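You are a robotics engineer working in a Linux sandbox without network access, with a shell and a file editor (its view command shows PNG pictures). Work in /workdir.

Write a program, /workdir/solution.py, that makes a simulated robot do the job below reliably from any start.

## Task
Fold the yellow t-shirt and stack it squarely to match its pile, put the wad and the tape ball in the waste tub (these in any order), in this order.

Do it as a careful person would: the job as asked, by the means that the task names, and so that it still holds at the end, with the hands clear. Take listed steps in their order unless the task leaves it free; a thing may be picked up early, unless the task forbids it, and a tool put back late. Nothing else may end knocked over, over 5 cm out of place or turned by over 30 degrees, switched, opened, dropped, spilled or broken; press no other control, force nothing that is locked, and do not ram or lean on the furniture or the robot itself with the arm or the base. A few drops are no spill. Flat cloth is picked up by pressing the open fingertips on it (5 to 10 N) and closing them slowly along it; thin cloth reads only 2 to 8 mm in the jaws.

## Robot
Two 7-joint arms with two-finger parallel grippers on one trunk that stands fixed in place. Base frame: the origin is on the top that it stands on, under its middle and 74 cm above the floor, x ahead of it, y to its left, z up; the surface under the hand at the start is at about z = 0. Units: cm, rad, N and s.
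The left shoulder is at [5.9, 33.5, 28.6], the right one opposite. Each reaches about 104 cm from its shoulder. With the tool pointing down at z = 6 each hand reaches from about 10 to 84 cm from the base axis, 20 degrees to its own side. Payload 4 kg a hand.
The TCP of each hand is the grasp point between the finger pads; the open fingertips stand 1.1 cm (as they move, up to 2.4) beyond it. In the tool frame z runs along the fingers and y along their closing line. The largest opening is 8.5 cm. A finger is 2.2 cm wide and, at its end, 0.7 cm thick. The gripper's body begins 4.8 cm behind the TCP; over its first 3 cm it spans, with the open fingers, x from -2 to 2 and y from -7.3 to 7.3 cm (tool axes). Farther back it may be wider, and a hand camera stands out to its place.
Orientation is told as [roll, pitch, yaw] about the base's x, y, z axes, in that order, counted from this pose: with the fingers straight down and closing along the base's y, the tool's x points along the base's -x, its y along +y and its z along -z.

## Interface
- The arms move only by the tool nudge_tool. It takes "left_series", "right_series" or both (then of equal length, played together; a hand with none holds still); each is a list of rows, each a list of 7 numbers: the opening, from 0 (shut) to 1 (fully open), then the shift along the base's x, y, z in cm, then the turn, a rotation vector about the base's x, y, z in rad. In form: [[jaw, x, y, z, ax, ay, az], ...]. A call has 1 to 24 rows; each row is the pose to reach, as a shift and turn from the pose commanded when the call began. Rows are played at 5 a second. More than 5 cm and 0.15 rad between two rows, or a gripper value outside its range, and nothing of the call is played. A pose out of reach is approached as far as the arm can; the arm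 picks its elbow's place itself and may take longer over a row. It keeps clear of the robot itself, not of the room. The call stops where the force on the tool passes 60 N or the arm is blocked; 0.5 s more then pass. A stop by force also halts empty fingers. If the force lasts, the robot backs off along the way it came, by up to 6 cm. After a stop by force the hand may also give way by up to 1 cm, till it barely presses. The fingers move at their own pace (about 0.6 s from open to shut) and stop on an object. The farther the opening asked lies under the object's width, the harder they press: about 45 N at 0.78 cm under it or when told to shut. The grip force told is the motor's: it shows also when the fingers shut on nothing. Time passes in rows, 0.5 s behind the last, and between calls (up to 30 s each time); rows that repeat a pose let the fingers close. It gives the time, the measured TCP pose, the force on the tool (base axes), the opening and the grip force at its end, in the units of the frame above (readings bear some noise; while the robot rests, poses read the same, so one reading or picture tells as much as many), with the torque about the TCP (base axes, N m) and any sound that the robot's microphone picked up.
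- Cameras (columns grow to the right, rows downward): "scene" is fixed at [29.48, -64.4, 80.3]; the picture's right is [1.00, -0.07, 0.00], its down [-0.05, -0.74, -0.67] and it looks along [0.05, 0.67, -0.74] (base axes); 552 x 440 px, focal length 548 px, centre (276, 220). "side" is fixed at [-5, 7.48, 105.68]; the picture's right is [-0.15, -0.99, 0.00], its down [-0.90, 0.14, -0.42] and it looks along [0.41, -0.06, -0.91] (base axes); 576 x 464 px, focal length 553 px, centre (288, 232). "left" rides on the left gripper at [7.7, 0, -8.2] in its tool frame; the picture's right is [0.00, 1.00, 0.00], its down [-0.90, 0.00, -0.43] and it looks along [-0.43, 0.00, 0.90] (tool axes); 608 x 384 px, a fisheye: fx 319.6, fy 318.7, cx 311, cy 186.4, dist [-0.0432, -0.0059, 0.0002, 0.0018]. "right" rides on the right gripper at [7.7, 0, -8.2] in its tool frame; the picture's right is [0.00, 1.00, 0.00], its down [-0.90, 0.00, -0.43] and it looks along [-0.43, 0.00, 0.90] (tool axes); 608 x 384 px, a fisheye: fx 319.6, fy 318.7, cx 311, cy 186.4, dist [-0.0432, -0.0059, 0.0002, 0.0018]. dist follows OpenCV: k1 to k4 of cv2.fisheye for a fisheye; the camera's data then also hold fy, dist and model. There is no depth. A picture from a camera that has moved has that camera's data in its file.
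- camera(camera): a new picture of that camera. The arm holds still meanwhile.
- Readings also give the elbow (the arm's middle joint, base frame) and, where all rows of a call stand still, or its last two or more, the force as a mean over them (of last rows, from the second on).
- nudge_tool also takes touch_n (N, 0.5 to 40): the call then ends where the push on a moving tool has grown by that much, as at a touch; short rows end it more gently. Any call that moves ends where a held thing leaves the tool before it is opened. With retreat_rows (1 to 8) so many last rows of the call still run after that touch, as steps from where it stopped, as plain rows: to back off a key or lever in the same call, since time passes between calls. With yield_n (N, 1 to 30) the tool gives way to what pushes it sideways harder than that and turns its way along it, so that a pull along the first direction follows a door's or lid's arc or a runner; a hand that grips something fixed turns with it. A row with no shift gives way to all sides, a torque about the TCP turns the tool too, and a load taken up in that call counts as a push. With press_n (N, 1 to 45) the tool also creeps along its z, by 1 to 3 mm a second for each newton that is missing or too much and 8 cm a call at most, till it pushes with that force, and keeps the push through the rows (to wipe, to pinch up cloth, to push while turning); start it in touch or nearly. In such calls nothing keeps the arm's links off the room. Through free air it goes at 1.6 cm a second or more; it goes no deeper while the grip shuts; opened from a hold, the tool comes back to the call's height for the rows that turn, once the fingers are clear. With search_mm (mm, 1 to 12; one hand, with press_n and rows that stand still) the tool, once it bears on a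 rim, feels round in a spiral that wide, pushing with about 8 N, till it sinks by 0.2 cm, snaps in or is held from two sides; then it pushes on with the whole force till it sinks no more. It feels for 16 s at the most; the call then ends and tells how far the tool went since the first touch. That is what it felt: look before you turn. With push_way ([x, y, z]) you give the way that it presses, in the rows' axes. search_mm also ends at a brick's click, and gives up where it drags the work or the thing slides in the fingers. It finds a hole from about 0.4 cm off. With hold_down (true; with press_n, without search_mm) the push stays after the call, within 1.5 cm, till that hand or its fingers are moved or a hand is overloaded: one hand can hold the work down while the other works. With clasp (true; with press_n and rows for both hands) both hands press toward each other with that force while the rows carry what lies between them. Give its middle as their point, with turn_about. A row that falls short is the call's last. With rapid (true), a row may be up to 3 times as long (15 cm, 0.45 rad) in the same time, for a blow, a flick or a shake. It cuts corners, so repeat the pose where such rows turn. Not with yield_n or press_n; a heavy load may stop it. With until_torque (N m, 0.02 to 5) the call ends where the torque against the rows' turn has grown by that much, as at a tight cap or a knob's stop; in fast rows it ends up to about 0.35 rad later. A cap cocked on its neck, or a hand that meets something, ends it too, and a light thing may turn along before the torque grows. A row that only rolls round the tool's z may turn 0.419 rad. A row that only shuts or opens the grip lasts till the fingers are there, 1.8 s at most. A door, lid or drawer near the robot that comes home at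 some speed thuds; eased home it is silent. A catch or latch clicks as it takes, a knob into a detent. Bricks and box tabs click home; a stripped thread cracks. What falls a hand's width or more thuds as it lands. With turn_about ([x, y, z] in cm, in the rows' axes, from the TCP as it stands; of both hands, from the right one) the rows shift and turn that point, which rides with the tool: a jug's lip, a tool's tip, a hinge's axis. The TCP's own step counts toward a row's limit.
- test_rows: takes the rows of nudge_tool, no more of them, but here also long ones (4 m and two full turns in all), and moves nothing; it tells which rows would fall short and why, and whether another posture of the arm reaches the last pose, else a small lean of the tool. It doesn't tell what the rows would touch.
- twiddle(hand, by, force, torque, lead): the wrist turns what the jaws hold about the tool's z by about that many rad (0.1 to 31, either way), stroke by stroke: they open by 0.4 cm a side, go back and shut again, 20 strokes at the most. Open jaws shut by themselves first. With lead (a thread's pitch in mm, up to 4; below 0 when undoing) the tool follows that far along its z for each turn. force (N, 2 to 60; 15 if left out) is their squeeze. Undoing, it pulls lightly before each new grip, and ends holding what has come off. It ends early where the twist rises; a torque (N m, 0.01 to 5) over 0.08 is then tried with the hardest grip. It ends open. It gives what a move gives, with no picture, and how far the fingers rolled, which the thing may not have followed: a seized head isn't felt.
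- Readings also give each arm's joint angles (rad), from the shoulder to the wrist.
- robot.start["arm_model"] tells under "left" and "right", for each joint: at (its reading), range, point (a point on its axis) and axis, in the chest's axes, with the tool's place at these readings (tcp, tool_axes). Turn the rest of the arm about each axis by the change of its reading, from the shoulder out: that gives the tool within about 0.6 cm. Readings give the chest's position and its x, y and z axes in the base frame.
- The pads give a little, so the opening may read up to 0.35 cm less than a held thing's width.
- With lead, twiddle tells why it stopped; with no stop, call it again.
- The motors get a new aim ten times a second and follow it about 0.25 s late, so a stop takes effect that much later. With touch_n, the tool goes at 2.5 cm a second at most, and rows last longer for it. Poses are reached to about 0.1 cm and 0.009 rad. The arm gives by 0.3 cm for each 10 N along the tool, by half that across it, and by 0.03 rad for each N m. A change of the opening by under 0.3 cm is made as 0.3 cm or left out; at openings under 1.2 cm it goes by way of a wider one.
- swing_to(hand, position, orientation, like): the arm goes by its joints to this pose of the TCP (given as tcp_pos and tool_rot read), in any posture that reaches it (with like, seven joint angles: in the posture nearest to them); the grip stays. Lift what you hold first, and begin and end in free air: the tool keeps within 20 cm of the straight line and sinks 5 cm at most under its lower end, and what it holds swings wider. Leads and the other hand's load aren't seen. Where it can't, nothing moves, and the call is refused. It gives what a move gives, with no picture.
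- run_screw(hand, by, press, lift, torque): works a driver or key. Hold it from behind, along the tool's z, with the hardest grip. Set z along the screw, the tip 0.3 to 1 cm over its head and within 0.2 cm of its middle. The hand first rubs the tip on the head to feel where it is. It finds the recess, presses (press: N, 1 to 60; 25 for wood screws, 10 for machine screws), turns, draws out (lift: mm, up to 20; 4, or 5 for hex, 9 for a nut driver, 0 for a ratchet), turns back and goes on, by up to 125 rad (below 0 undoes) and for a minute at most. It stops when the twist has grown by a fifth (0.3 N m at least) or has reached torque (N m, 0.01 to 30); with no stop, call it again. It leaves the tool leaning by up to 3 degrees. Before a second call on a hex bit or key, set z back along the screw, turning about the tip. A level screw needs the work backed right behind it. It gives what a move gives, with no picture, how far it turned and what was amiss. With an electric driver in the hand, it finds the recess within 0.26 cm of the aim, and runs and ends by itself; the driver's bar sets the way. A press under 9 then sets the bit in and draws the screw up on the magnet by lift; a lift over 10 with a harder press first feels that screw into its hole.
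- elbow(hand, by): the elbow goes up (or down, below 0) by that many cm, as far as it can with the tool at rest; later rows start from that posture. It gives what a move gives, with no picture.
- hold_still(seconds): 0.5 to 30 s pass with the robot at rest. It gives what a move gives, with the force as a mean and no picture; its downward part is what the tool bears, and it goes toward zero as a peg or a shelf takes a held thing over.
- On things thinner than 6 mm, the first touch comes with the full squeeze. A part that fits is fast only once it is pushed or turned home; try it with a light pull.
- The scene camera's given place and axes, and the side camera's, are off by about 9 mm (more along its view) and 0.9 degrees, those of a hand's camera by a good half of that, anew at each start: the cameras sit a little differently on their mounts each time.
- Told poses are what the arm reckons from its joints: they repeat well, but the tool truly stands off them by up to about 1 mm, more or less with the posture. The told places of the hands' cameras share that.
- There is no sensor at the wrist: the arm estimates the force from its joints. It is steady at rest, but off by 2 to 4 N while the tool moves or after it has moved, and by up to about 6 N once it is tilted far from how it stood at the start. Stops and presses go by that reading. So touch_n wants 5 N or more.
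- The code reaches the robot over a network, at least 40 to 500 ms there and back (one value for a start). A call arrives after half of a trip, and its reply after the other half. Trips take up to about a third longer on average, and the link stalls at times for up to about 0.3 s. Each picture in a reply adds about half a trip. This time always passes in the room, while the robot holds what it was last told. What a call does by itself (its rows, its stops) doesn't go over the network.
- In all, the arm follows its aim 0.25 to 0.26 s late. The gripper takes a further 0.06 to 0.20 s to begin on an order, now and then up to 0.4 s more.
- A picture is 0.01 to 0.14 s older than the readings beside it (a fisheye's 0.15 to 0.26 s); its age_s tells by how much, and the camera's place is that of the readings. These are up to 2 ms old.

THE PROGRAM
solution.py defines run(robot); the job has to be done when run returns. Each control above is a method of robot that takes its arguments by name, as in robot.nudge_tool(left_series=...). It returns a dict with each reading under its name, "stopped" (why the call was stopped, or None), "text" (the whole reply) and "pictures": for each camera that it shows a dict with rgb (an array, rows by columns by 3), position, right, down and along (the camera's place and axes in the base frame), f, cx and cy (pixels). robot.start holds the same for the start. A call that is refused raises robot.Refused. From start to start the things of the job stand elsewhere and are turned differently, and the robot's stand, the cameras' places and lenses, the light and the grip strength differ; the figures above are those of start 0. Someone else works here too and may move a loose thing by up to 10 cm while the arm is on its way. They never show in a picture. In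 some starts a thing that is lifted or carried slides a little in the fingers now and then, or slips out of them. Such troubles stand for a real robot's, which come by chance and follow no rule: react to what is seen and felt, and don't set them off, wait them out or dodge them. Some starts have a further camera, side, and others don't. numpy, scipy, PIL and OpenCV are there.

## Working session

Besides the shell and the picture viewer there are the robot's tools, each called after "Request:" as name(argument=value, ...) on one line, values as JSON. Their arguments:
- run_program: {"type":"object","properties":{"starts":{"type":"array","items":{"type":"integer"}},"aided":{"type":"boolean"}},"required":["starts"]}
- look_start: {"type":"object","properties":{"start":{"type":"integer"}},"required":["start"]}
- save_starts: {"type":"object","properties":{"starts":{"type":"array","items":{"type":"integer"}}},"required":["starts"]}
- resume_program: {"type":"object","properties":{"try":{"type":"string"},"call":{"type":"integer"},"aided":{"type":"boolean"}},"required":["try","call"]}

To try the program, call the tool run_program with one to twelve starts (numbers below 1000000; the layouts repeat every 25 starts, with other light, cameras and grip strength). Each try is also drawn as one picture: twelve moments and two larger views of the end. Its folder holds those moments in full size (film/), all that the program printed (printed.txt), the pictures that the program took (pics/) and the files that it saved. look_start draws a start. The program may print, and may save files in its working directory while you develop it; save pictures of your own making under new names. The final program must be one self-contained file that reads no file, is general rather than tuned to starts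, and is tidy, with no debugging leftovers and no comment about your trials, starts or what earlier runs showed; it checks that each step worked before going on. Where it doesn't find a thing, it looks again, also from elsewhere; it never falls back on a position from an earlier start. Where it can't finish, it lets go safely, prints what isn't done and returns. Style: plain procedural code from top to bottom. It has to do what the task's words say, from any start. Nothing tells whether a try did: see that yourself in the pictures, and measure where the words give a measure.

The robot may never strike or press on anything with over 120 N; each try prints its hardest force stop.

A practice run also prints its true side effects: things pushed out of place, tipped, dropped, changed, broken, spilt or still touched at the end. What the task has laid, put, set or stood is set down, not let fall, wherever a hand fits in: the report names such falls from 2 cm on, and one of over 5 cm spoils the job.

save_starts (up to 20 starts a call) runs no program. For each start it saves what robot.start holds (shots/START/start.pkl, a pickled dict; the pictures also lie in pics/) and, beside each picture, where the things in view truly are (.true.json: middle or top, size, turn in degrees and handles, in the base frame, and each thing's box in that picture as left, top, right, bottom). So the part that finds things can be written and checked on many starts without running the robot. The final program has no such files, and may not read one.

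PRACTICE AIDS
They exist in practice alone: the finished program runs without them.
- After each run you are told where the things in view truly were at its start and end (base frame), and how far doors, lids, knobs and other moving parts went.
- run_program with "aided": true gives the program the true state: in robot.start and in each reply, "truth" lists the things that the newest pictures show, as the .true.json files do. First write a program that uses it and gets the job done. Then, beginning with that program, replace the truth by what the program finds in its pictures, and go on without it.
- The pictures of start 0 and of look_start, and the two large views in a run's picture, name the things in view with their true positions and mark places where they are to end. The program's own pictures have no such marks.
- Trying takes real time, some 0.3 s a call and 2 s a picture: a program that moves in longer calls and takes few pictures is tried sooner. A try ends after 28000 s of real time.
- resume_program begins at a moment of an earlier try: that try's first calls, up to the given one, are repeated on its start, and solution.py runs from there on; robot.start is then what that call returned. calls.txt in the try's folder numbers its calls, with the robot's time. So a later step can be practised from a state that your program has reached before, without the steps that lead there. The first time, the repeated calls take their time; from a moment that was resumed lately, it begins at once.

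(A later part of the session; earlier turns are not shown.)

Request:
run_program(starts=[0,1,3,8,13,16], aided=true)

```text
start 0: the program ran to its end; ended at 266 s after 79 calls; force stops 0; side effects: none; picture: runs/020_start0/film.png
truly, at the start (base frame, cm): yellow t-shirt middle [31.3, -27.7, 3.2], its own corners (two of the hem, then the upper outer ends) [[23.4, -28.6, 0.1], [30.6, -27.4, 0.1], [36.9, -37.2, 0.1], [25.3, -20.4, 0.1]], the middle of its top edge [39.8, -29.4, 0.5], 20% lying open; wad middle [47.7, 5.3, 1.8], turned 180.0 degrees; waste tub top [33.0, 42.7, 0.4], turned -90.0 degrees; tape ball middle [47.2, 31.3, 1.7], turned 174.0 degrees; folded yellow t-shirt middle [25.5, 18.2, 3.1], turned -92.0 degrees; folded yellow t-shirt middle [25.3, 18.3, 1.0], turned -95.0 degrees; waste tub middle [33.0, 42.7, 3.0], turned -90.0 degrees; returned parcel middle [67.6, -18.0, 3.8], turned -89.0 degrees; returned parcel middle [67.6, 10.0, 3.0], turned -91.0 degrees; returned parcel middle [67.6, 37.0, 5.0], turned -88.0 degrees
truly, at the end (base frame, cm): yellow t-shirt middle [31.1, -28.0, 2.8], its own corners (two of the hem, then the upper outer ends) [[23.4, -28.7, 0.1], [30.6, -27.7, 0.1], [36.5, -39.5, 0.9], [23.6, -18.3, 0.2]], the middle of its top edge [39.8, -30.1, 1.0], 23% lying open; wad middle [47.7, 5.3, 1.8], turned 180.0 degrees; waste tub top [33.0, 42.7, 0.4], turned -90.0 degrees; tape ball middle [47.2, 31.3, 1.7], turned 174.0 degrees; green shorts middle [25.0, -64.2, 4.0], its own corners (two of the hem, then the upper outer ends) [[30.7, -82.6, 3.3], [32.3, -80.8, 4.2], [40.3, -69.4, 3.3], [40.3, -70.5, 4.3]], the middle of its top edge [41.1, -51.5, 4.9], 33% lying open; folded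 green shorts middle [27.4, -66.9, 2.4], turned -89.0 degrees; folded green shorts middle [25.4, -67.2, 0.8], turned -91.0 degrees; folded yellow t-shirt middle [25.5, 18.2, 3.1], turned -92.0 degrees; folded yellow t-shirt middle [25.3, 18.3, 1.0], turned -95.0 degrees; returned parcel middle [67.6, -45.0, 2.8], turned -88.0 degrees; returned parcel middle [67.6, -18.0, 3.8], turned -89.0 degrees
return require(False, "the shirt does not come to lie flat")
  File "/workdir/ver/m24031916.py", line 106, in require
    raise RuntimeError(trouble)
RuntimeError: the shirt does not come to lie flat

start 1: the program ran to its end; ended at 305 s after 93 calls; force stops 0; side effects: none; picture: runs/020_start1/film.png
truly, at the start (base frame, cm): yellow t-shirt middle [34.8, 1.6, 3.2], its own corners (two of the hem, then the upper outer ends) [[26.8, 1.8, 0.1], [34.1, 2.0, 0.1], [38.8, -8.7, 0.1], [30.0, 9.7, 0.1]], the middle of its top edge [42.9, -1.4, 0.5], 20% lying open; wad middle [57.2, 33.8, 1.8], turned -113.0 degrees; waste tub top [38.0, 72.7, 0.4], turned -90.0 degrees; tape ball middle [62.6, 46.0, 1.7], turned 3.0 degrees; folded yellow t-shirt middle [19.6, 51.5, 3.1], turned -81.0 degrees; folded yellow t-shirt middle [19.6, 52.4, 1.0], turned -83.0 degrees; waste tub middle [38.0, 72.7, 3.0], turned -90.0 degrees; green shorts middle [30.1, -34.2, 4.0], its own corners (two of the hem, then the upper outer ends) [[35.7, -52.6, 3.3], [37.3, -50.8, 4.2], [45.3, -39.5, 3.3], [45.3, -40.5, 4.3]], the middle of its top edge [46.1, -21.5, 4.9], 33% lying open; returned parcel middle [72.6, 12.0, 3.8], turned -89.0 degrees
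truly, at the end (base frame, cm): yellow t-shirt middle [34.3, 1.3, 2.8], its own corners (two of the hem, then the upper outer ends) [[26.8, 1.9, 0.1], [34.1, 1.6, 0.1], [36.8, -10.8, 0.9], [29.1, 12.8, 1.8]], the middle of its top edge [43.1, -1.2, 0.5], 23% lying open; wad middle [57.2, 33.8, 1.8], turned -113.0 degrees; waste tub top [38.0, 72.7, 0.4], turned -90.0 degrees; tape ball middle [62.6, 46.0, 1.7], turned 3.0 degrees; green shorts middle [30.1, -34.2, 4.0], its own corners (two of the hem, then the upper outer ends) [[35.7, -52.6, 3.3], [37.3, -50.8, 4.2], [45.3, -39.5, 3.3], [45.3, -40.5, 4.3]], the middle of its top edge [46.1, -21.5, 4.9], 33% lying open; folded green shorts middle [32.4, -36.9, 2.4], turned -89.0 degrees; folded green shorts middle [30.5, -37.2, 0.8], turned -91.0 degrees; returned parcel middle [72.6, -42.0, 5.5], turned -91.0 degrees; returned parcel middle [72.6, -15.0, 2.8], turned -88.0 degrees
t shows no corners")
    ~~~~~~~^^^^^^^^^^^^^^^^^^^^^^^^^^^^^^^^^^^^^
  File "/workdir/ver/m24031916.py", line 106, in require
    raise RuntimeError(trouble)
RuntimeError: the shirt shows no corners

start 3: the program ran to its end; ended at 266 s after 80 calls; force stops 0; side effects: none; picture: runs/020_start3/film.png
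truly, at the start (base frame, cm): yellow t-shirt middle [43.6, -28.7, 3.2], its own corners (two of the hem, then the upper outer ends) [[35.9, -30.6, 0.1], [42.9, -28.5, 0.1], [50.2, -37.6, 0.1], [36.8, -22.2, 0.1]], the middle of its top edge [52.3, -29.5, 0.5], 20% lying open; wad middle [47.8, 14.3, 1.8], turned 6.0 degrees; waste tub top [38.0, 42.7, 0.4], turned -90.0 degrees; tape ball middle [53.4, 29.9, 1.7], turned 92.0 degrees; waste tub middle [38.0, 42.7, 3.0], turned -90.0 degrees; folded yellow t-shirt middle [27.2, 19.1, 3.1], turned -60.0 degrees; returned parcel middle [72.6, -18.0, 3.8], turned -89.0 degrees; folded yellow t-shirt middle [26.8, 18.9, 1.0], turned -62.0 degrees; returned parcel middle [72.6, 37.0, 5.0], turned -88.0 degrees; returned parcel middle [72.6, 10.0, 3.0], turned -91.0 degrees
truly, at the end (base frame, cm): yellow t-shirt middle [43.3, -29.5, 2.6], its own corners (two of the hem, then the upper outer ends) [[35.7, -30.8, 0.1], [43.2, -30.0, 0.1], [49.0, -39.2, 1.3], [34.7, -19.4, 1.5]], the middle of its top edge [52.1, -30.1, 0.7], 23% lying open; wad middle [47.8, 14.3, 1.8], turned 6.0 degrees; waste tub top [38.0, 42.7, 0.4], turned -90.0 degrees; tape ball middle [53.4, 29.9, 1.7], turned 92.0 degrees; green shorts middle [30.0, -64.2, 4.0], its own corners (two of the hem, then the upper outer ends) [[35.7, -82.6, 3.3], [37.3, -80.8, 4.2], [45.3, -69.5, 3.3], [45.3, -70.5, 4.3]], the middle of its top edge [46.1, -51.5, 4.9], 33% lying open; folded green shorts middle [32.4, -66.9, 2.4], turned -89.0 degrees; folded green shorts middle [30.4, -67.2, 0.8], turned -91.0 degrees; folded yellow t-shirt middle [27.2, 19.1, 3.1], turned -60.0 degrees; folded yellow t-shirt middle [26.8, 18.9, 1.0], turned -62.0 degrees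; returned parcel middle [72.6, -45.0, 2.8], turned -88.0 degrees
return require(False, "the shirt does not come to lie flat")
  File "/workdir/ver/m24031916.py", line 106, in require
    raise RuntimeError(trouble)
RuntimeError: the shirt does not come to lie flat

start 8: the program ran to its end; ended at 306 s after 81 calls; force stops 0; side effects: none; picture: runs/020_start8/film.png
truly, at the start (base frame, cm): yellow t-shirt middle [38.6, -34.3, 3.2], its own corners (two of the hem, then the upper outer ends) [[30.8, -35.7, 0.1], [37.9, -34.1, 0.1], [44.6, -43.6, 0.1], [32.2, -27.3, 0.1]], the middle of its top edge [47.2, -35.6, 0.5], 21% lying open; wad middle [47.3, 10.3, 1.8], turned -165.0 degrees; waste tub top [38.0, 37.7, 0.4], turned -90.0 degrees; tape ball middle [59.7, 18.8, 1.7], turned 20.0 degrees; waste tub middle [38.0, 37.7, 3.0], turned -90.0 degrees; returned parcel middle [72.6, -23.0, 3.8], turned -89.0 degrees; folded yellow t-shirt middle [21.4, 11.7, 3.1], turned -105.0 degrees; folded yellow t-shirt middle [21.2, 11.9, 1.0], turned -107.0 degrees; returned parcel middle [72.6, 32.0, 5.0], turned -88.0 degrees; returned parcel middle [72.6, 5.0, 3.0], turned -91.0 degrees; returned parcel middle [72.6, -50.0, 2.8], turned -88.0 degrees
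truly, at the end (base frame, cm): yellow t-shirt middle [38.6, -34.6, 2.6], its own corners (two of the hem, then the upper outer ends) [[30.7, -35.7, 0.1], [37.9, -34.6, 0.1], [44.4, -45.0, 0.9], [31.1, -24.6, 0.1]], the middle of its top edge [47.3, -36.1, 0.6], 23% lying open; wad middle [47.3, 10.3, 1.8], turned -165.0 degrees; waste tub top [38.0, 37.7, 0.4], turned -90.0 degrees; tape ball middle [59.7, 18.8, 1.7], turned 20.0 degrees; green shorts middle [30.0, -69.2, 4.0], its own corners (two of the hem, then the upper outer ends) [[35.7, -87.6, 3.3], [37.3, -85.8, 4.2], [45.3, -74.5, 3.3], [45.3, -75.5, 4.3]], the middle of its top edge [46.1, -56.5, 4.9], 33% lying open; folded yellow t-shirt middle [21.4, 11.7, 3.1], turned -105.0 degrees; folded green shorts middle [32.4, -71.9, 2.4], turned -89.0 degrees; folded green shorts middle [30.4, -72.2, 0.8], turned -91.0 degrees; folded yellow t-shirt middle [21.2, 11.9, 1.0], turned -107.0 degrees; returned parcel middle [72.6, -50.0, 2.8], turned -88.0 degrees
return require(False, "the shirt does not come to lie flat")
  File "/workdir/ver/m24031916.py", line 106, in require
    raise RuntimeError(trouble)
RuntimeError: the shirt does not come to lie flat

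start 13: the program ran to its end; ended at 381 s after 105 calls; force stops 0; side effects: none; picture: runs/020_start13/film.png
truly, at the start (base frame, cm): yellow t-shirt middle [9.3, -12.2, 3.2], its own corners (two of the hem, then the upper outer ends) [[3.4, -6.9, 0.1], [9.1, -11.5, 0.1], [5.7, -22.7, 0.1], [11.0, -2.9, 0.1]], the middle of its top edge [13.5, -19.8, 0.5], 21% lying open; wad middle [42.3, 15.0, 1.8], turned -69.0 degrees; waste tub top [57.1, 38.7, 0.4], turned -135.0 degrees; tape ball middle [48.6, 0.7, 1.7], turned 28.0 degrees; returned parcel middle [58.4, -8.9, 3.0], turned -136.0 degrees; folded yellow t-shirt middle [31.0, 33.1, 3.1], turned -138.0 degrees; returned parcel middle [38.6, -28.7, 3.8], turned -134.0 degrees; folded yellow t-shirt middle [30.9, 33.2, 1.0], turned -141.0 degrees; waste tub middle [57.1, 38.7, 3.0], turned -135.0 degrees; returned parcel middle [77.5, 10.2, 5.0], turned -133.0 degrees
truly, at the end (base frame, cm): yellow t-shirt middle [8.1, -12.4, 2.5], its own corners (two of the hem, then the upper outer ends) [[3.2, -6.8, 0.2], [8.1, -12.3, 0.1], [2.4, -22.4, 1.4], [10.8, 0.5, 1.1]], the middle of its top edge [12.1, -20.9, 0.7], 24% lying open; wad middle [42.3, 15.0, 1.8], turned -69.0 degrees; waste tub top [57.1, 38.7, 0.4], turned -135.0 degrees; tape ball middle [48.6, 0.7, 1.7], turned 28.0 degrees; returned parcel middle [38.6, -28.7, 3.8], turned -134.0 degrees; returned parcel middle [19.5, -47.8, 2.8], turned -133.0 degrees; folded yellow t-shirt middle [31.0, 33.1, 3.1], turned -138.0 degrees; folded yellow t-shirt middle [30.9, 33.2, 1.0], turned -141.0 degrees; green shorts middle [-24.2, -31.3, 4.0], its own corners (two of the hem, then the upper outer ends) [[-33.1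, -48.3, 3.3], [-30.8, -48.1, 4.2], [-17.0, -45.8, 3.3], [-17.8, -46.5, 4.3]], the middle of its top edge [-3.8, -33.7, 4.9], 33% lying open; folded green shorts middle [-24.4, -34.8, 2.4], turned -134.0 degrees; folded green shorts middle [-26.0, -33.7, 0.8], turned -136.0 degrees
return require(False, "the shirt does not come to lie flat")
  File "/workdir/ver/m24031916.py", line 106, in require
    raise RuntimeError(trouble)
RuntimeError: the shirt does not come to lie flat

start 16: the program ran to its end; ended at 269 s after 81 calls; force stops 0; side effects: none; picture: runs/020_start16/film.png
truly, at the start (base frame, cm): yellow t-shirt middle [34.4, -34.3, 3.2], its own corners (two of the hem, then the upper outer ends) [[26.5, -35.2, 0.1], [33.7, -34.0, 0.1], [40.0, -43.8, 0.1], [28.4, -26.9, 0.1]], the middle of its top edge [42.9, -36.0, 0.5], 20% lying open; wad middle [52.4, 2.5, 1.8], turned 148.0 degrees; waste tub top [33.0, 37.7, 0.4], turned -90.0 degrees; tape ball middle [55.0, 20.8, 1.7], turned 157.0 degrees; folded yellow t-shirt middle [27.5, 16.7, 3.1], turned -113.0 degrees; returned parcel middle [67.6, -23.0, 3.8], turned -89.0 degrees; folded yellow t-shirt middle [27.3, 17.5, 1.0], turned -115.0 degrees; waste tub middle [33.0, 37.7, 3.0], turned -90.0 degrees; returned parcel middle [67.6, 32.0, 5.0], turned -88.0 degrees; returned parcel middle [67.6, 5.0, 3.0], turned -91.0 degrees; returned parcel middle [67.6, -50.0, 2.8], turned -88.0 degrees
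truly, at the end (base frame, cm): yellow t-shirt middle [34.0, -34.2, 2.8], its own corners (two of the hem, then the upper outer ends) [[26.4, -35.1, 0.2], [33.7, -34.2, 0.1], [38.9, -45.3, 1.2], [26.6, -23.4, 1.6]], the middle of its top edge [43.1, -35.8, 0.6], 23% lying open; wad middle [52.4, 2.5, 1.8], turned 148.0 degrees; waste tub top [33.0, 37.7, 0.4], turned -90.0 degrees; tape ball middle [55.0, 20.8, 1.7], turned 157.0 degrees; green shorts middle [25.0, -69.2, 4.0], its own corners (two of the hem, then the upper outer ends) [[30.7, -87.6, 3.3], [32.3, -85.8, 4.2], [40.3, -74.4, 3.3], [40.3, -75.5, 4.3]], the middle of its top edge [41.1, -56.5, 4.9], 33% lying open; folded green shorts middle [27.4, -71.9, 2.4], turned -89.0 degrees; folded green shorts middle [25.4, -72.2, 0.8], turned -91.0 degrees; folded yellow t-shirt middle [27.5, 16.7, 3.1], turned -113.0 degrees; folded yellow t-shirt middle [27.3, 17.5, 1.0], turned -115.0 degrees; returned parcel middle [67.6, -50.0, 2.8], turned -88.0 degrees; returned parcel middle [67.6, -23.0, 3.8], turned -89.0 degrees
return require(False, "the shirt does not come to lie flat")
  File "/workdir/ver/m24031916.py", line 106, in require
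    raise RuntimeError(trouble)
RuntimeError: the shirt does not come to lie flat
```

```bash
cd /workdir; head -32 runs/020_start3/log.txt | cut -c1-220; grep -h '^pinch' runs/020_start*/log.txt | awk '{print $(NF-1),$NF}' | tr '\n' ' '; grep -h '   !' runs/020_start*/log.txt | cut -c1-150| sed 's/[0-9.]\+/N/g' | sort | uniq -c; grep -B3 -A1 '^pinch' runs/011_start3/log.txt | head -12 | cut -c1-200
```

```text
    #1 nudge 5 t=2 | [42.1 22.5 42.4] F[ 0. -1. -1.] w8.51 e[13. 35. 70.] j7 1.6 | [42.3 -8.6 42.4] F[-1.  1. -0.] w8.51 e[ 19. -31.  68.] j7 1.6
    #4 nudge 6 t=5 | [42.4 26.  42.2] F[ 0. -0.  0.] w8.51 e[ 4. 33. 71.] j7 0.0 | [ 42.5 -12.4  42.2] F[1. 0. 0.] w8.51 e[  8. -32.  71.] j7 0.0
take_stock(<6>) -> True #6 wall=36
> spread_shirt at #6
    #7 nudge 4 t=15 | [44.1 33.  20.4] F[ 0. -1. -1.] w8.51 e[18. 35. 69.] j7 -0.1 | [ 37.7 -29.7  32.6] F[ 1. -0. -0.] w8.51 e[  2. -36.  70.] j7 -0.1
  cloth #8 rect [ 43.9 -28.7] -39 [24.2 16.2] area 286
find_hem(<(367, 2)>) -> (None, None) #8 wall=48
best_place(<(6, 2)>, ((40, 46.00, 29), (13, 32, 1.50), (35, 28, 0)), { -> [ 18.  -27.    0.1] #8 wall=49
    #9 nudge 10 t=20 | [ 36.1 -21.7  16.5] F[ 1. -0. -0.] w3.04 e[26.  7. 55.] j7 -0.4 | [ 50.5 -37.7  16.4] F[-0.  1.  1.] w3.04 e[ 26. -29.  65.] j7 -0.5
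    #10 swing 0 t=22 | [ 50.5 -37.6  16.4] F[ 0.  1. -1.] w3.04 e[ 25. -35.  66.] j7 -0.7
    #11 nudge 5 t=23 | [ 36.1 -21.6   3. ] F[-1. -1.  1.] w3.04 e[28.  4. 50.] j7 -0.4 | [ 50.4 -37.7   3. ] F[1. 3. 2.] w3.04 e[ 33. -36.  60.] j7 -0.7
    #12 nudge 6 t=30 | [ 36.1 -21.8   2.7] F[-1. -2.  7.] w0.59 e[28.  4. 50.] j7 -0.4 | [ 50.6 -37.6   2.8] F[0. 1. 7.] w0.53 e[ 34. -36.  60.] j7 -0.7
pinch({left,right}) -> True #12 wall=169 [0.59, 0.53]
    #13 nudge 24 t=36 | [55.3  0.3 38. ] F[-0. -1.  0.] w0.0 e[32. 21. 59.] j7 0.8 | [ 60.  -45.7  38.1] F[-1.  1.  0.] w0.0 e[ 31. -37.  62.] j7 -1.2
    #14 nudge 20 t=40 | [29.2 -9.5  3.4] F[ 0. -2.  1.] w0.0 e[27. 11. 58.] j7 0.0 | [ 32.4 -41.7   3.6] F[0. 0. 1.] w0.0 e[ 26. -41.  65.] j7 -0.9
    #15 nudge 4 t=42 | [29.3 -9.8 14. ] F[-0. -2. -0.] w2.99 e[24. 16. 62.] j7 0.1 | [ 32.5 -41.6  13.9] F[-0.  1. -1.] w2.99 e[ 15. -35.  70.] j7 -1.1
carry({left,right}) -> False #15 wall=210
shake_out(<(367, 2)>) -> None #15 wall=210
    #16 nudge 1 t=43 | [29.2 -9.8 16.5] F[-0. -1. -0.] w2.99 e[24. 17. 63.] j7 0.1 | [ 32.6 -41.5  16.5] F[-1.  0. -1.] w2.99 e[ 12. -34.  70.] j7 -1.1
    #17 nudge 8 t=46 | [44.1 33.  20.3] F[ 0. -1.  1.] w2.99 e[18. 34. 69.] j7 -0.0 | [ 38.5 -26.5  44.7] F[ 1. -0. -0.] w8.51 e[  2. -34.  70.] j7 0.0
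  cloth #18 rect [ 43.7 -28.8] -39 [24.1 15.7] area 276
find_hem(<(364, 2)>) -> (None, None) #18 wall=217
best_place(<(6, 2)>, ((40, 46.00, 29), (13, 32, 1.50), (35, 28, 0)), { -> [ 18.  -27.    0.1] #18 wall=219
    #19 nudge 10 t=52 | [ 36.2 -22.   16.5] F[-0. -1.  1.] w2.99 e[25.  6. 55.] j7 -0.3 | [ 50.1 -37.9  16.4] F[-0. -0.  0.] w2.99 e[ 25. -33.  66.] j7 -0.6
    #20 nudge 5 t=54 | [ 36.1 -22.1   3. ] F[ 0. -2.  0.] w2.99 e[28.  4. 50.] j7 -0.4 | [ 50.1 -37.8   3. ] F[ 0. -1. -0.] w2.99 e[ 34. -34.  60.] j7 -0.6
    #21 nudge 6 t=61 | [ 36.1 -22.3   2.9] F[-1. -2.  7.] w0.68 e[28.  4. 50.] j7 -0.4 | [ 50.3 -37.7   2.7] F[ 1. -0.  8.] w0.68 e[ 34. -34.  60.] j7 -0.6
pinch({left,right}) -> True #21 wall=329 [0.68, 0.68]
    #22 nudge 24 t=67 | [55.2  0.2 37.9] F[-1. -2.  1.] w0.0 e[32. 20. 60.] j7 0.8 | [ 59.9 -45.8  38.1] F[-0.  0.  0.] w0.0 e[ 31. -36.  62.] j7 -1.1
    #23 nudge 20 t=72 | [29.2 -9.5  3.5] F[ 1. -0.  1.] w0.0 e[26. 11. 58.] j7 0.1 | [ 32.4 -41.8   3.6] F[-0.  1.  0.] w0.0 e[ 26. -39.  65.] j7 -0.7
    #24 nudge 4 t=74 | [29.3 -9.7 13.8] F[ 0. -0.  0.] w2.99 e[24. 15. 63.] j7 0.1 | [ 32.6 -41.5  13.9] F[-0.  1.  0.] w2.99 e[ 15. -34.  70.] j7 -1.0
carry({left,right}) -> False #24 wall=361
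shake_out(<(364, 2)>) -> None #24 wall=361
[0.28, 0.44] [0.36, 0.56] [0.4, 0.56] [0.32, 0.44] [0.32, 0.44] [0.36, 0.6] [0.28, 0.56] [0.28, 0.32] [0.42, 0.42] [0.46, 0.42] [0.49, 0.53] [0.57, 0.72] [0.53, 0.57] [0.53, 0.53] [0.46, 0.34] [0.24, 0.36] [0.4, 0.4] [0.32, 0.43] [0.36, 0.48] [3.0, 3.0] [0.36, 0.4] [0.48, 0.53] [0.48, 0.43] [0.4, 0.24] [0.44, 0.44] [0.44, 0.4] [0.64, 0.48] [0.56, 0.48] [0.6, 0.52] [0.52, 0.32] [0.4, 0.44] [0.59, 0.53] [0.68, 0.68] [0.68, 0.53] [0.35, 0.44] [0.53, 0.68] [0.35, 0.68] [0.33, 0.55] [0.48, 0.73] [0.55, 0.47] [0.66, 0.62] [0.62, 0.59] [0.66, 0.66] [0.59, 0.62] [0.59, 0.7] [0.51, 0.2] [0.51, 0.47]       3    ! STOP stopped in row N (right hand): the arm was blocked (upper arm on something outside); the commanded pose is now the measured one
     81    ! hardest press of base, trunk or arm so far: N N
      1    ! left hand out of reach, approached as far as the arm can: row N (row N: the arm would meet the robot's body; short by N cm and N rad)
      5    ! right hand out of reach, approached as far as the arm can: row N
      2    ! right hand out of reach, approached as far as the arm can: row N (row N: joint N, N at its end (N is at the shoulder); short by N cm and N
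      2    ! right hand out of reach, approached as far as the arm can: row N (row N: joint N, N at its end (N is at the shoulder); short by N cm and N 
      3    ! stopped in row N (right hand): the arm was blocked (upper arm on something outside); the commanded pose is now the measured one
     81    ! stops so far: N
      5    ! the right upper arm leant on something, up to N N
   swing [ 0.98  0.86 -0.25  0.95  0.19  1.35 -2.93] [0.993, 0.86, -0.209, 0.944, 0.164, 1.351, -2.911] [23.8, 6.63, 56.09]
a: t=18.6 wall=15  | l [35.3, -21.8, 16.0] j7=-2.9 F[-0.3, -0.4, -0.4] w8.51 | r [50.6, -36.2, 16.0] j7=-1.2 F[-0.4, 1.2, 0.1] w8.51
down: t=19.9 wall=21  | l [35.3, -21.9, 0.6] j7=-2.9 F[0.5, -0.3, 0.0] w3.04 | r [50.6, -36.2, 0.6] j7=-1.2 F[0.5, 0.3, 0.7] w2.99
pinch: t=26.9 wall=83  | l [35.5, -21.9, 0.3] j7=-2.9 F[1.7, -0.4, 6.7] w0.35 | r [50.7, -36.1, 0.3] j7=-1.2 F[-0.1, -0.2, 5.9] w0.64
up: t=30.9 wall=118  | l [49.9, -0.8, 39.5] j7=-2.3 F[-0.1, -0.4, 0.4] w0.2 | r [49.9, -42.0, 39.7] j7=-1.4 F[0.1, 0.1, 0.1] w0.59
--
   elbow left [32.2, 10.3, 52.38] [32.2, 10.3, 52.38] 0.9 [0.73, 0.969, -0.051, 0.834, 0.047, 1.339, -2.34] right_elbow: [26.5, -42.58, 64.11]
   elbow right [26.5, -42.58, 64.11] [26.71, -39.9, 64.59] 1.2 [-0.297, 0.548, -0.229, 1.703, 0.152, 0.904, -1.56] right hand out of reach, approached as far as the arm can: row 1
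down: t=47.8 wall=185  | l [53.9, -11.4, 0.7] j7=-2.3 F[-0.3, -0.5, 0.1] w2.99 | r [51.6, -39.3, 0.7] j7=-1.6 F[-0.4, 1.0, 1.5] w2.99
pinch: t=59.2 wall=253  | l [53.9, -11.6, 0.2] j7=-2.3 F[-2.6, -1.6, 7.0] w0.35 | r [51.7, -39.3, 0.2] j7=-1.6 F[-0.5, 0.9, 5.8] w0.24
up: t=63.9 wall=279  | l [24.0, -8.8, 47.5] j7=-2.8 F[0.5, -1.1, -1.0] w0.24 | r [24.0, -37.0, 47.7] j7=-1.3 F[0.6, 0.4, 0.2] w0.24
--
```

```bash
cd /workdir && grep -v 'hardest\|stops so' runs/020_start13/log.txt | head -42 | cut -c1-230; grep -n -B3 -A1 'upper arm leant' runs/020_start13/log.txt | head -8 | cut -c1-230;  grep -c 'out of reach' runs/020_*/log.txt
```

```text
    #1 nudge 6 t=2 | [42.1 23.8 42.3] F[ 0. -1. -2.] w8.52 e[16. 45. 68.] j7 1.3 | [42.3 -7.3 42.4] F[1. 1. 1.] w8.52 e[ 20. -30.  68.] j7 1.6
    #2 swing 0 t=6 | [42.1 23.7 42.3] F[-0. -0. -1.] w8.52 e[12. 33. 70.] j7 1.7
    #5 nudge 6 t=9 | [42.4 27.3 42.4] F[ 1. -1. -1.] w8.52 e[ 4. 34. 71.] j7 0.0 | [ 42.5 -11.2  42.3] F[2. 1. 0.] w8.52 e[  9. -31.  70.] j7 0.0
take_stock(<6>) -> True #7 wall=37
> spread_shirt at #7
    #8 nudge 9 t=20 | [44.  33.1 20.3] F[ 0. -1. -0.] w8.52 e[18. 33. 69.] j7 0.0 | [  4.3 -15.4  32.7] F[1. 1. 1.] w8.52 e[  1. -50.  67.] j7 -1.0
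    #9 swing 0 t=23 | [  4.3 -15.4  32.7] F[0. 0. 1.] w8.52 e[ 12. -47.  68.] j7 -1.4
  cloth #10 rect [  9.4 -12.4] -5 [16.4 24.4] area 290
find_hem(<(381, 2)>) -> (None, None) #10 wall=52
best_place(<(6, 2)>, ((40, 46.00, 29), (13, 32, 1.50), (35, 28, 0)), { -> [-1.   -6.    0.21] #10 wall=57
    #11 nudge 8 t=30 | [11.  -1.3 16.3] F[ 0. -1. -1.] w2.95 e[14. 28. 70.] j7 0.5 | [  5.5 -22.3  16.3] F[ 2. -1.  2.] w3.0 e[  7. -33.  71.] j7 -0.3
    #12 swing 0 t=32 | [11.  -1.3 16.4] F[ 0.  1. -1.] w2.95 e[ 9. 27. 70.] j7 0.9
    #13 nudge 5 t=34 | [11.2 -1.1  3.2] F[ 0. -1. -0.] w2.95 e[29. 17. 60.] j7 1.4 | [  5.8 -21.8   3.2] F[2. 1. 1.] w3.04 e[ 6. -7. 62.] j7 0.2
    #14 nudge 6 t=42 | [11.4 -1.2  2.6] F[ 3. -1.  6.] w0.24 e[29. 16. 59.] j7 1.4 | [  5.8 -21.9   2.9] F[3. 1. 8.] w0.36 e[ 7. -7. 62.] j7 0.2
pinch({left,right}) -> True #14 wall=174 [0.24, 0.36]
    #15 nudge 24 t=48 | [28.1 23.9 41.2] F[-1. -1. -0.] w0.0 e[ 5. 45. 69.] j7 0.6 | [ 37.8 -21.2  41.2] F[1. 0. 1.] w0.0 e[ 20. -46.  66.] j7 0.9
    #16 elbow 0 t=50 | [ 37.7 -21.2  41.2] F[2. 0. 1.] w0.0 e[  9. -34.  70.] j7 1.4
   ! right hand out of reach, approached as far as the arm can: row 1
    #17 nudge 23 t=56 | [11.4 14.7  8. ] F[ 0. -0. -0.] w0.0 e[ 5. 19. 68.] j7 0.4 | [ 20.1 -19.9   9.5] F[ 2. -1.  1.] w0.0 e[ 34. -34.  60.] j7 -0.4
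   ! right hand out of reach, approached as far as the arm can: row 20 (row 20: joint 1, 4 at its end (1 is at the shoulder); short by 2.0 cm and 0.052 rad)
    #18 nudge 4 t=57 | [11.3 14.5  7.8] F[-1. -0. -1.] w0.0 e[ 5. 18. 68.] j7 0.4 | [ 20.3 -19.9   9.7] F[ 1. -0.  1.] w0.0 e[ 35. -34.  59.] j7 -0.4
   ! right hand out of reach, approached as far as the arm can: row 1 (row 1: joint 1, 4 at its end (1 is at the shoulder); short by 1.9 cm and 0.052 rad)
   ! the right upper arm leant on something, up to 34 N
   ! stopped in row 2 (right hand): the arm was blocked (upper arm on something outside); the commanded pose is now the measured one
   ! STOP stopped in row 2 (right hand): the arm was blocked (upper arm on something outside); the commanded pose is now the measured one
    #19 elbow 0 t=58 | [ 20.3 -20.    9.6] F[ 2. -0.  1.] w0.0 e[ 34. -34.  60.] j7 -0.4
   ! right hand out of reach, approached as far as the arm can: row 1
   ! the right upper arm leant on something, up to 15 N
    #20 nudge 3 t=60 | [11.3 14.5  8. ] F[-2. -0. -0.] w3.0 e[ 5. 18. 68.] j7 0.4 | [ 20.8 -20.1  10.2] F[ 2. -1.  0.] w3.0 e[ 33. -34.  61.] j7 -0.4
   ! the right upper arm leant on something, up to 61 N
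   ! stopped in row 3 (right hand): the arm was blocked (upper arm on something outside); the commanded pose is now the measured one
   ! STOP stopped in row 3 (right hand): the arm was blocked (upper arm on something outside); the commanded pose is now the measured one
carry({left,right}) -> False #20 wall=222
shake_out(<(381, 2)>) -> None #20 wall=222
    #21 nudge 2 t=61 | [11.3 14.6 16.3] F[-0. -0. -1.] w3.0 e[ 6. 30. 71.] j7 0.1 | [ 20.7 -20.1  16.4] F[3. 0. 1.] w3.0 e[ 29. -39.  63.] j7 -0.2
    #22 nudge 10 t=64 | [41.7 45.9 20.4] F[ 0. -1. -2.] w3.0 e[23. 25. 66.] j7 0.5 | [19.1 -2.9 44.8] F[3. 0. 1.] w8.52 e[  9. -35.  70.] j7 -1.2
    #23 swing 0 t=68 | [19.  -2.9 44.7] F[2. 1. 1.] w8.52 e[  6. -35.  71.] j7 -1.1
    #24 swing 0 t=72 | [41.7 45.9 20.4] F[ 1. -1. -1.] w3.0 e[17. 38. 69.] j7 0.0
  cloth #25 rect [  9.1 -12.1] 0 [16.5 23.8] area 286
find_hem(<(387, 2)>) -> (None, None) #25 wall=239
best_place(<(6, 2)>, ((40, 46.00, 29), (13, 32, 1.50), (35, 28, 0)), { -> [-1.   -6.    0.21] #25 wall=246
    #26 nudge 9 t=83 | [11.  -1.2 16.2] F[-0.  1. -1.] w3.0 e[15. 28. 69.] j7 0.4 | [  5.7 -21.9  16.3] F[ 2. -0.  2.] w3.0 e[  6. -34.  71.] j7 -0.3
20-   ! right hand out of reach, approached as far as the arm can: row 20 (row 20: joint 1, 4 at its end (1 is at the shoulder); short by 2.0 cm and 0.052 rad)
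21-    #18 nudge 4 t=57 | [11.3 14.5  7.8] F[-1. -0. -1.] w0.0 e[ 5. 18. 68.] j7 0.4 | [ 20.3 -19.9   9.7] F[ 1. -0.  1.] w0.0 e[ 35. -34.  59.] j7 -0.4
22-   ! right hand out of reach, approached as far as the arm can: row 1 (row 1: joint 1, 4 at its end (1 is at the shoulder); short by 1.9 cm and 0.052 rad)
23:   ! the right upper arm leant on something, up to 34 N
24-   ! hardest press of base, trunk or arm so far: 33 N
--
27-   ! STOP stopped in row 2 (right hand): the arm was blocked (upper arm on something outside); the commanded pose is now the measured one
28-    #19 elbow 0 t=58 | [ 20.3 -20.    9.6] F[ 2. -0.  1.] w0.0 e[ 34. -34.  60.] j7 -0.4
runs/020_start0/log.txt:0
runs/020_start1/log.txt:0
runs/020_start13/log.txt:10
runs/020_start16/log.txt:0
runs/020_start3/log.txt:0
runs/020_start8/log.txt:0
```

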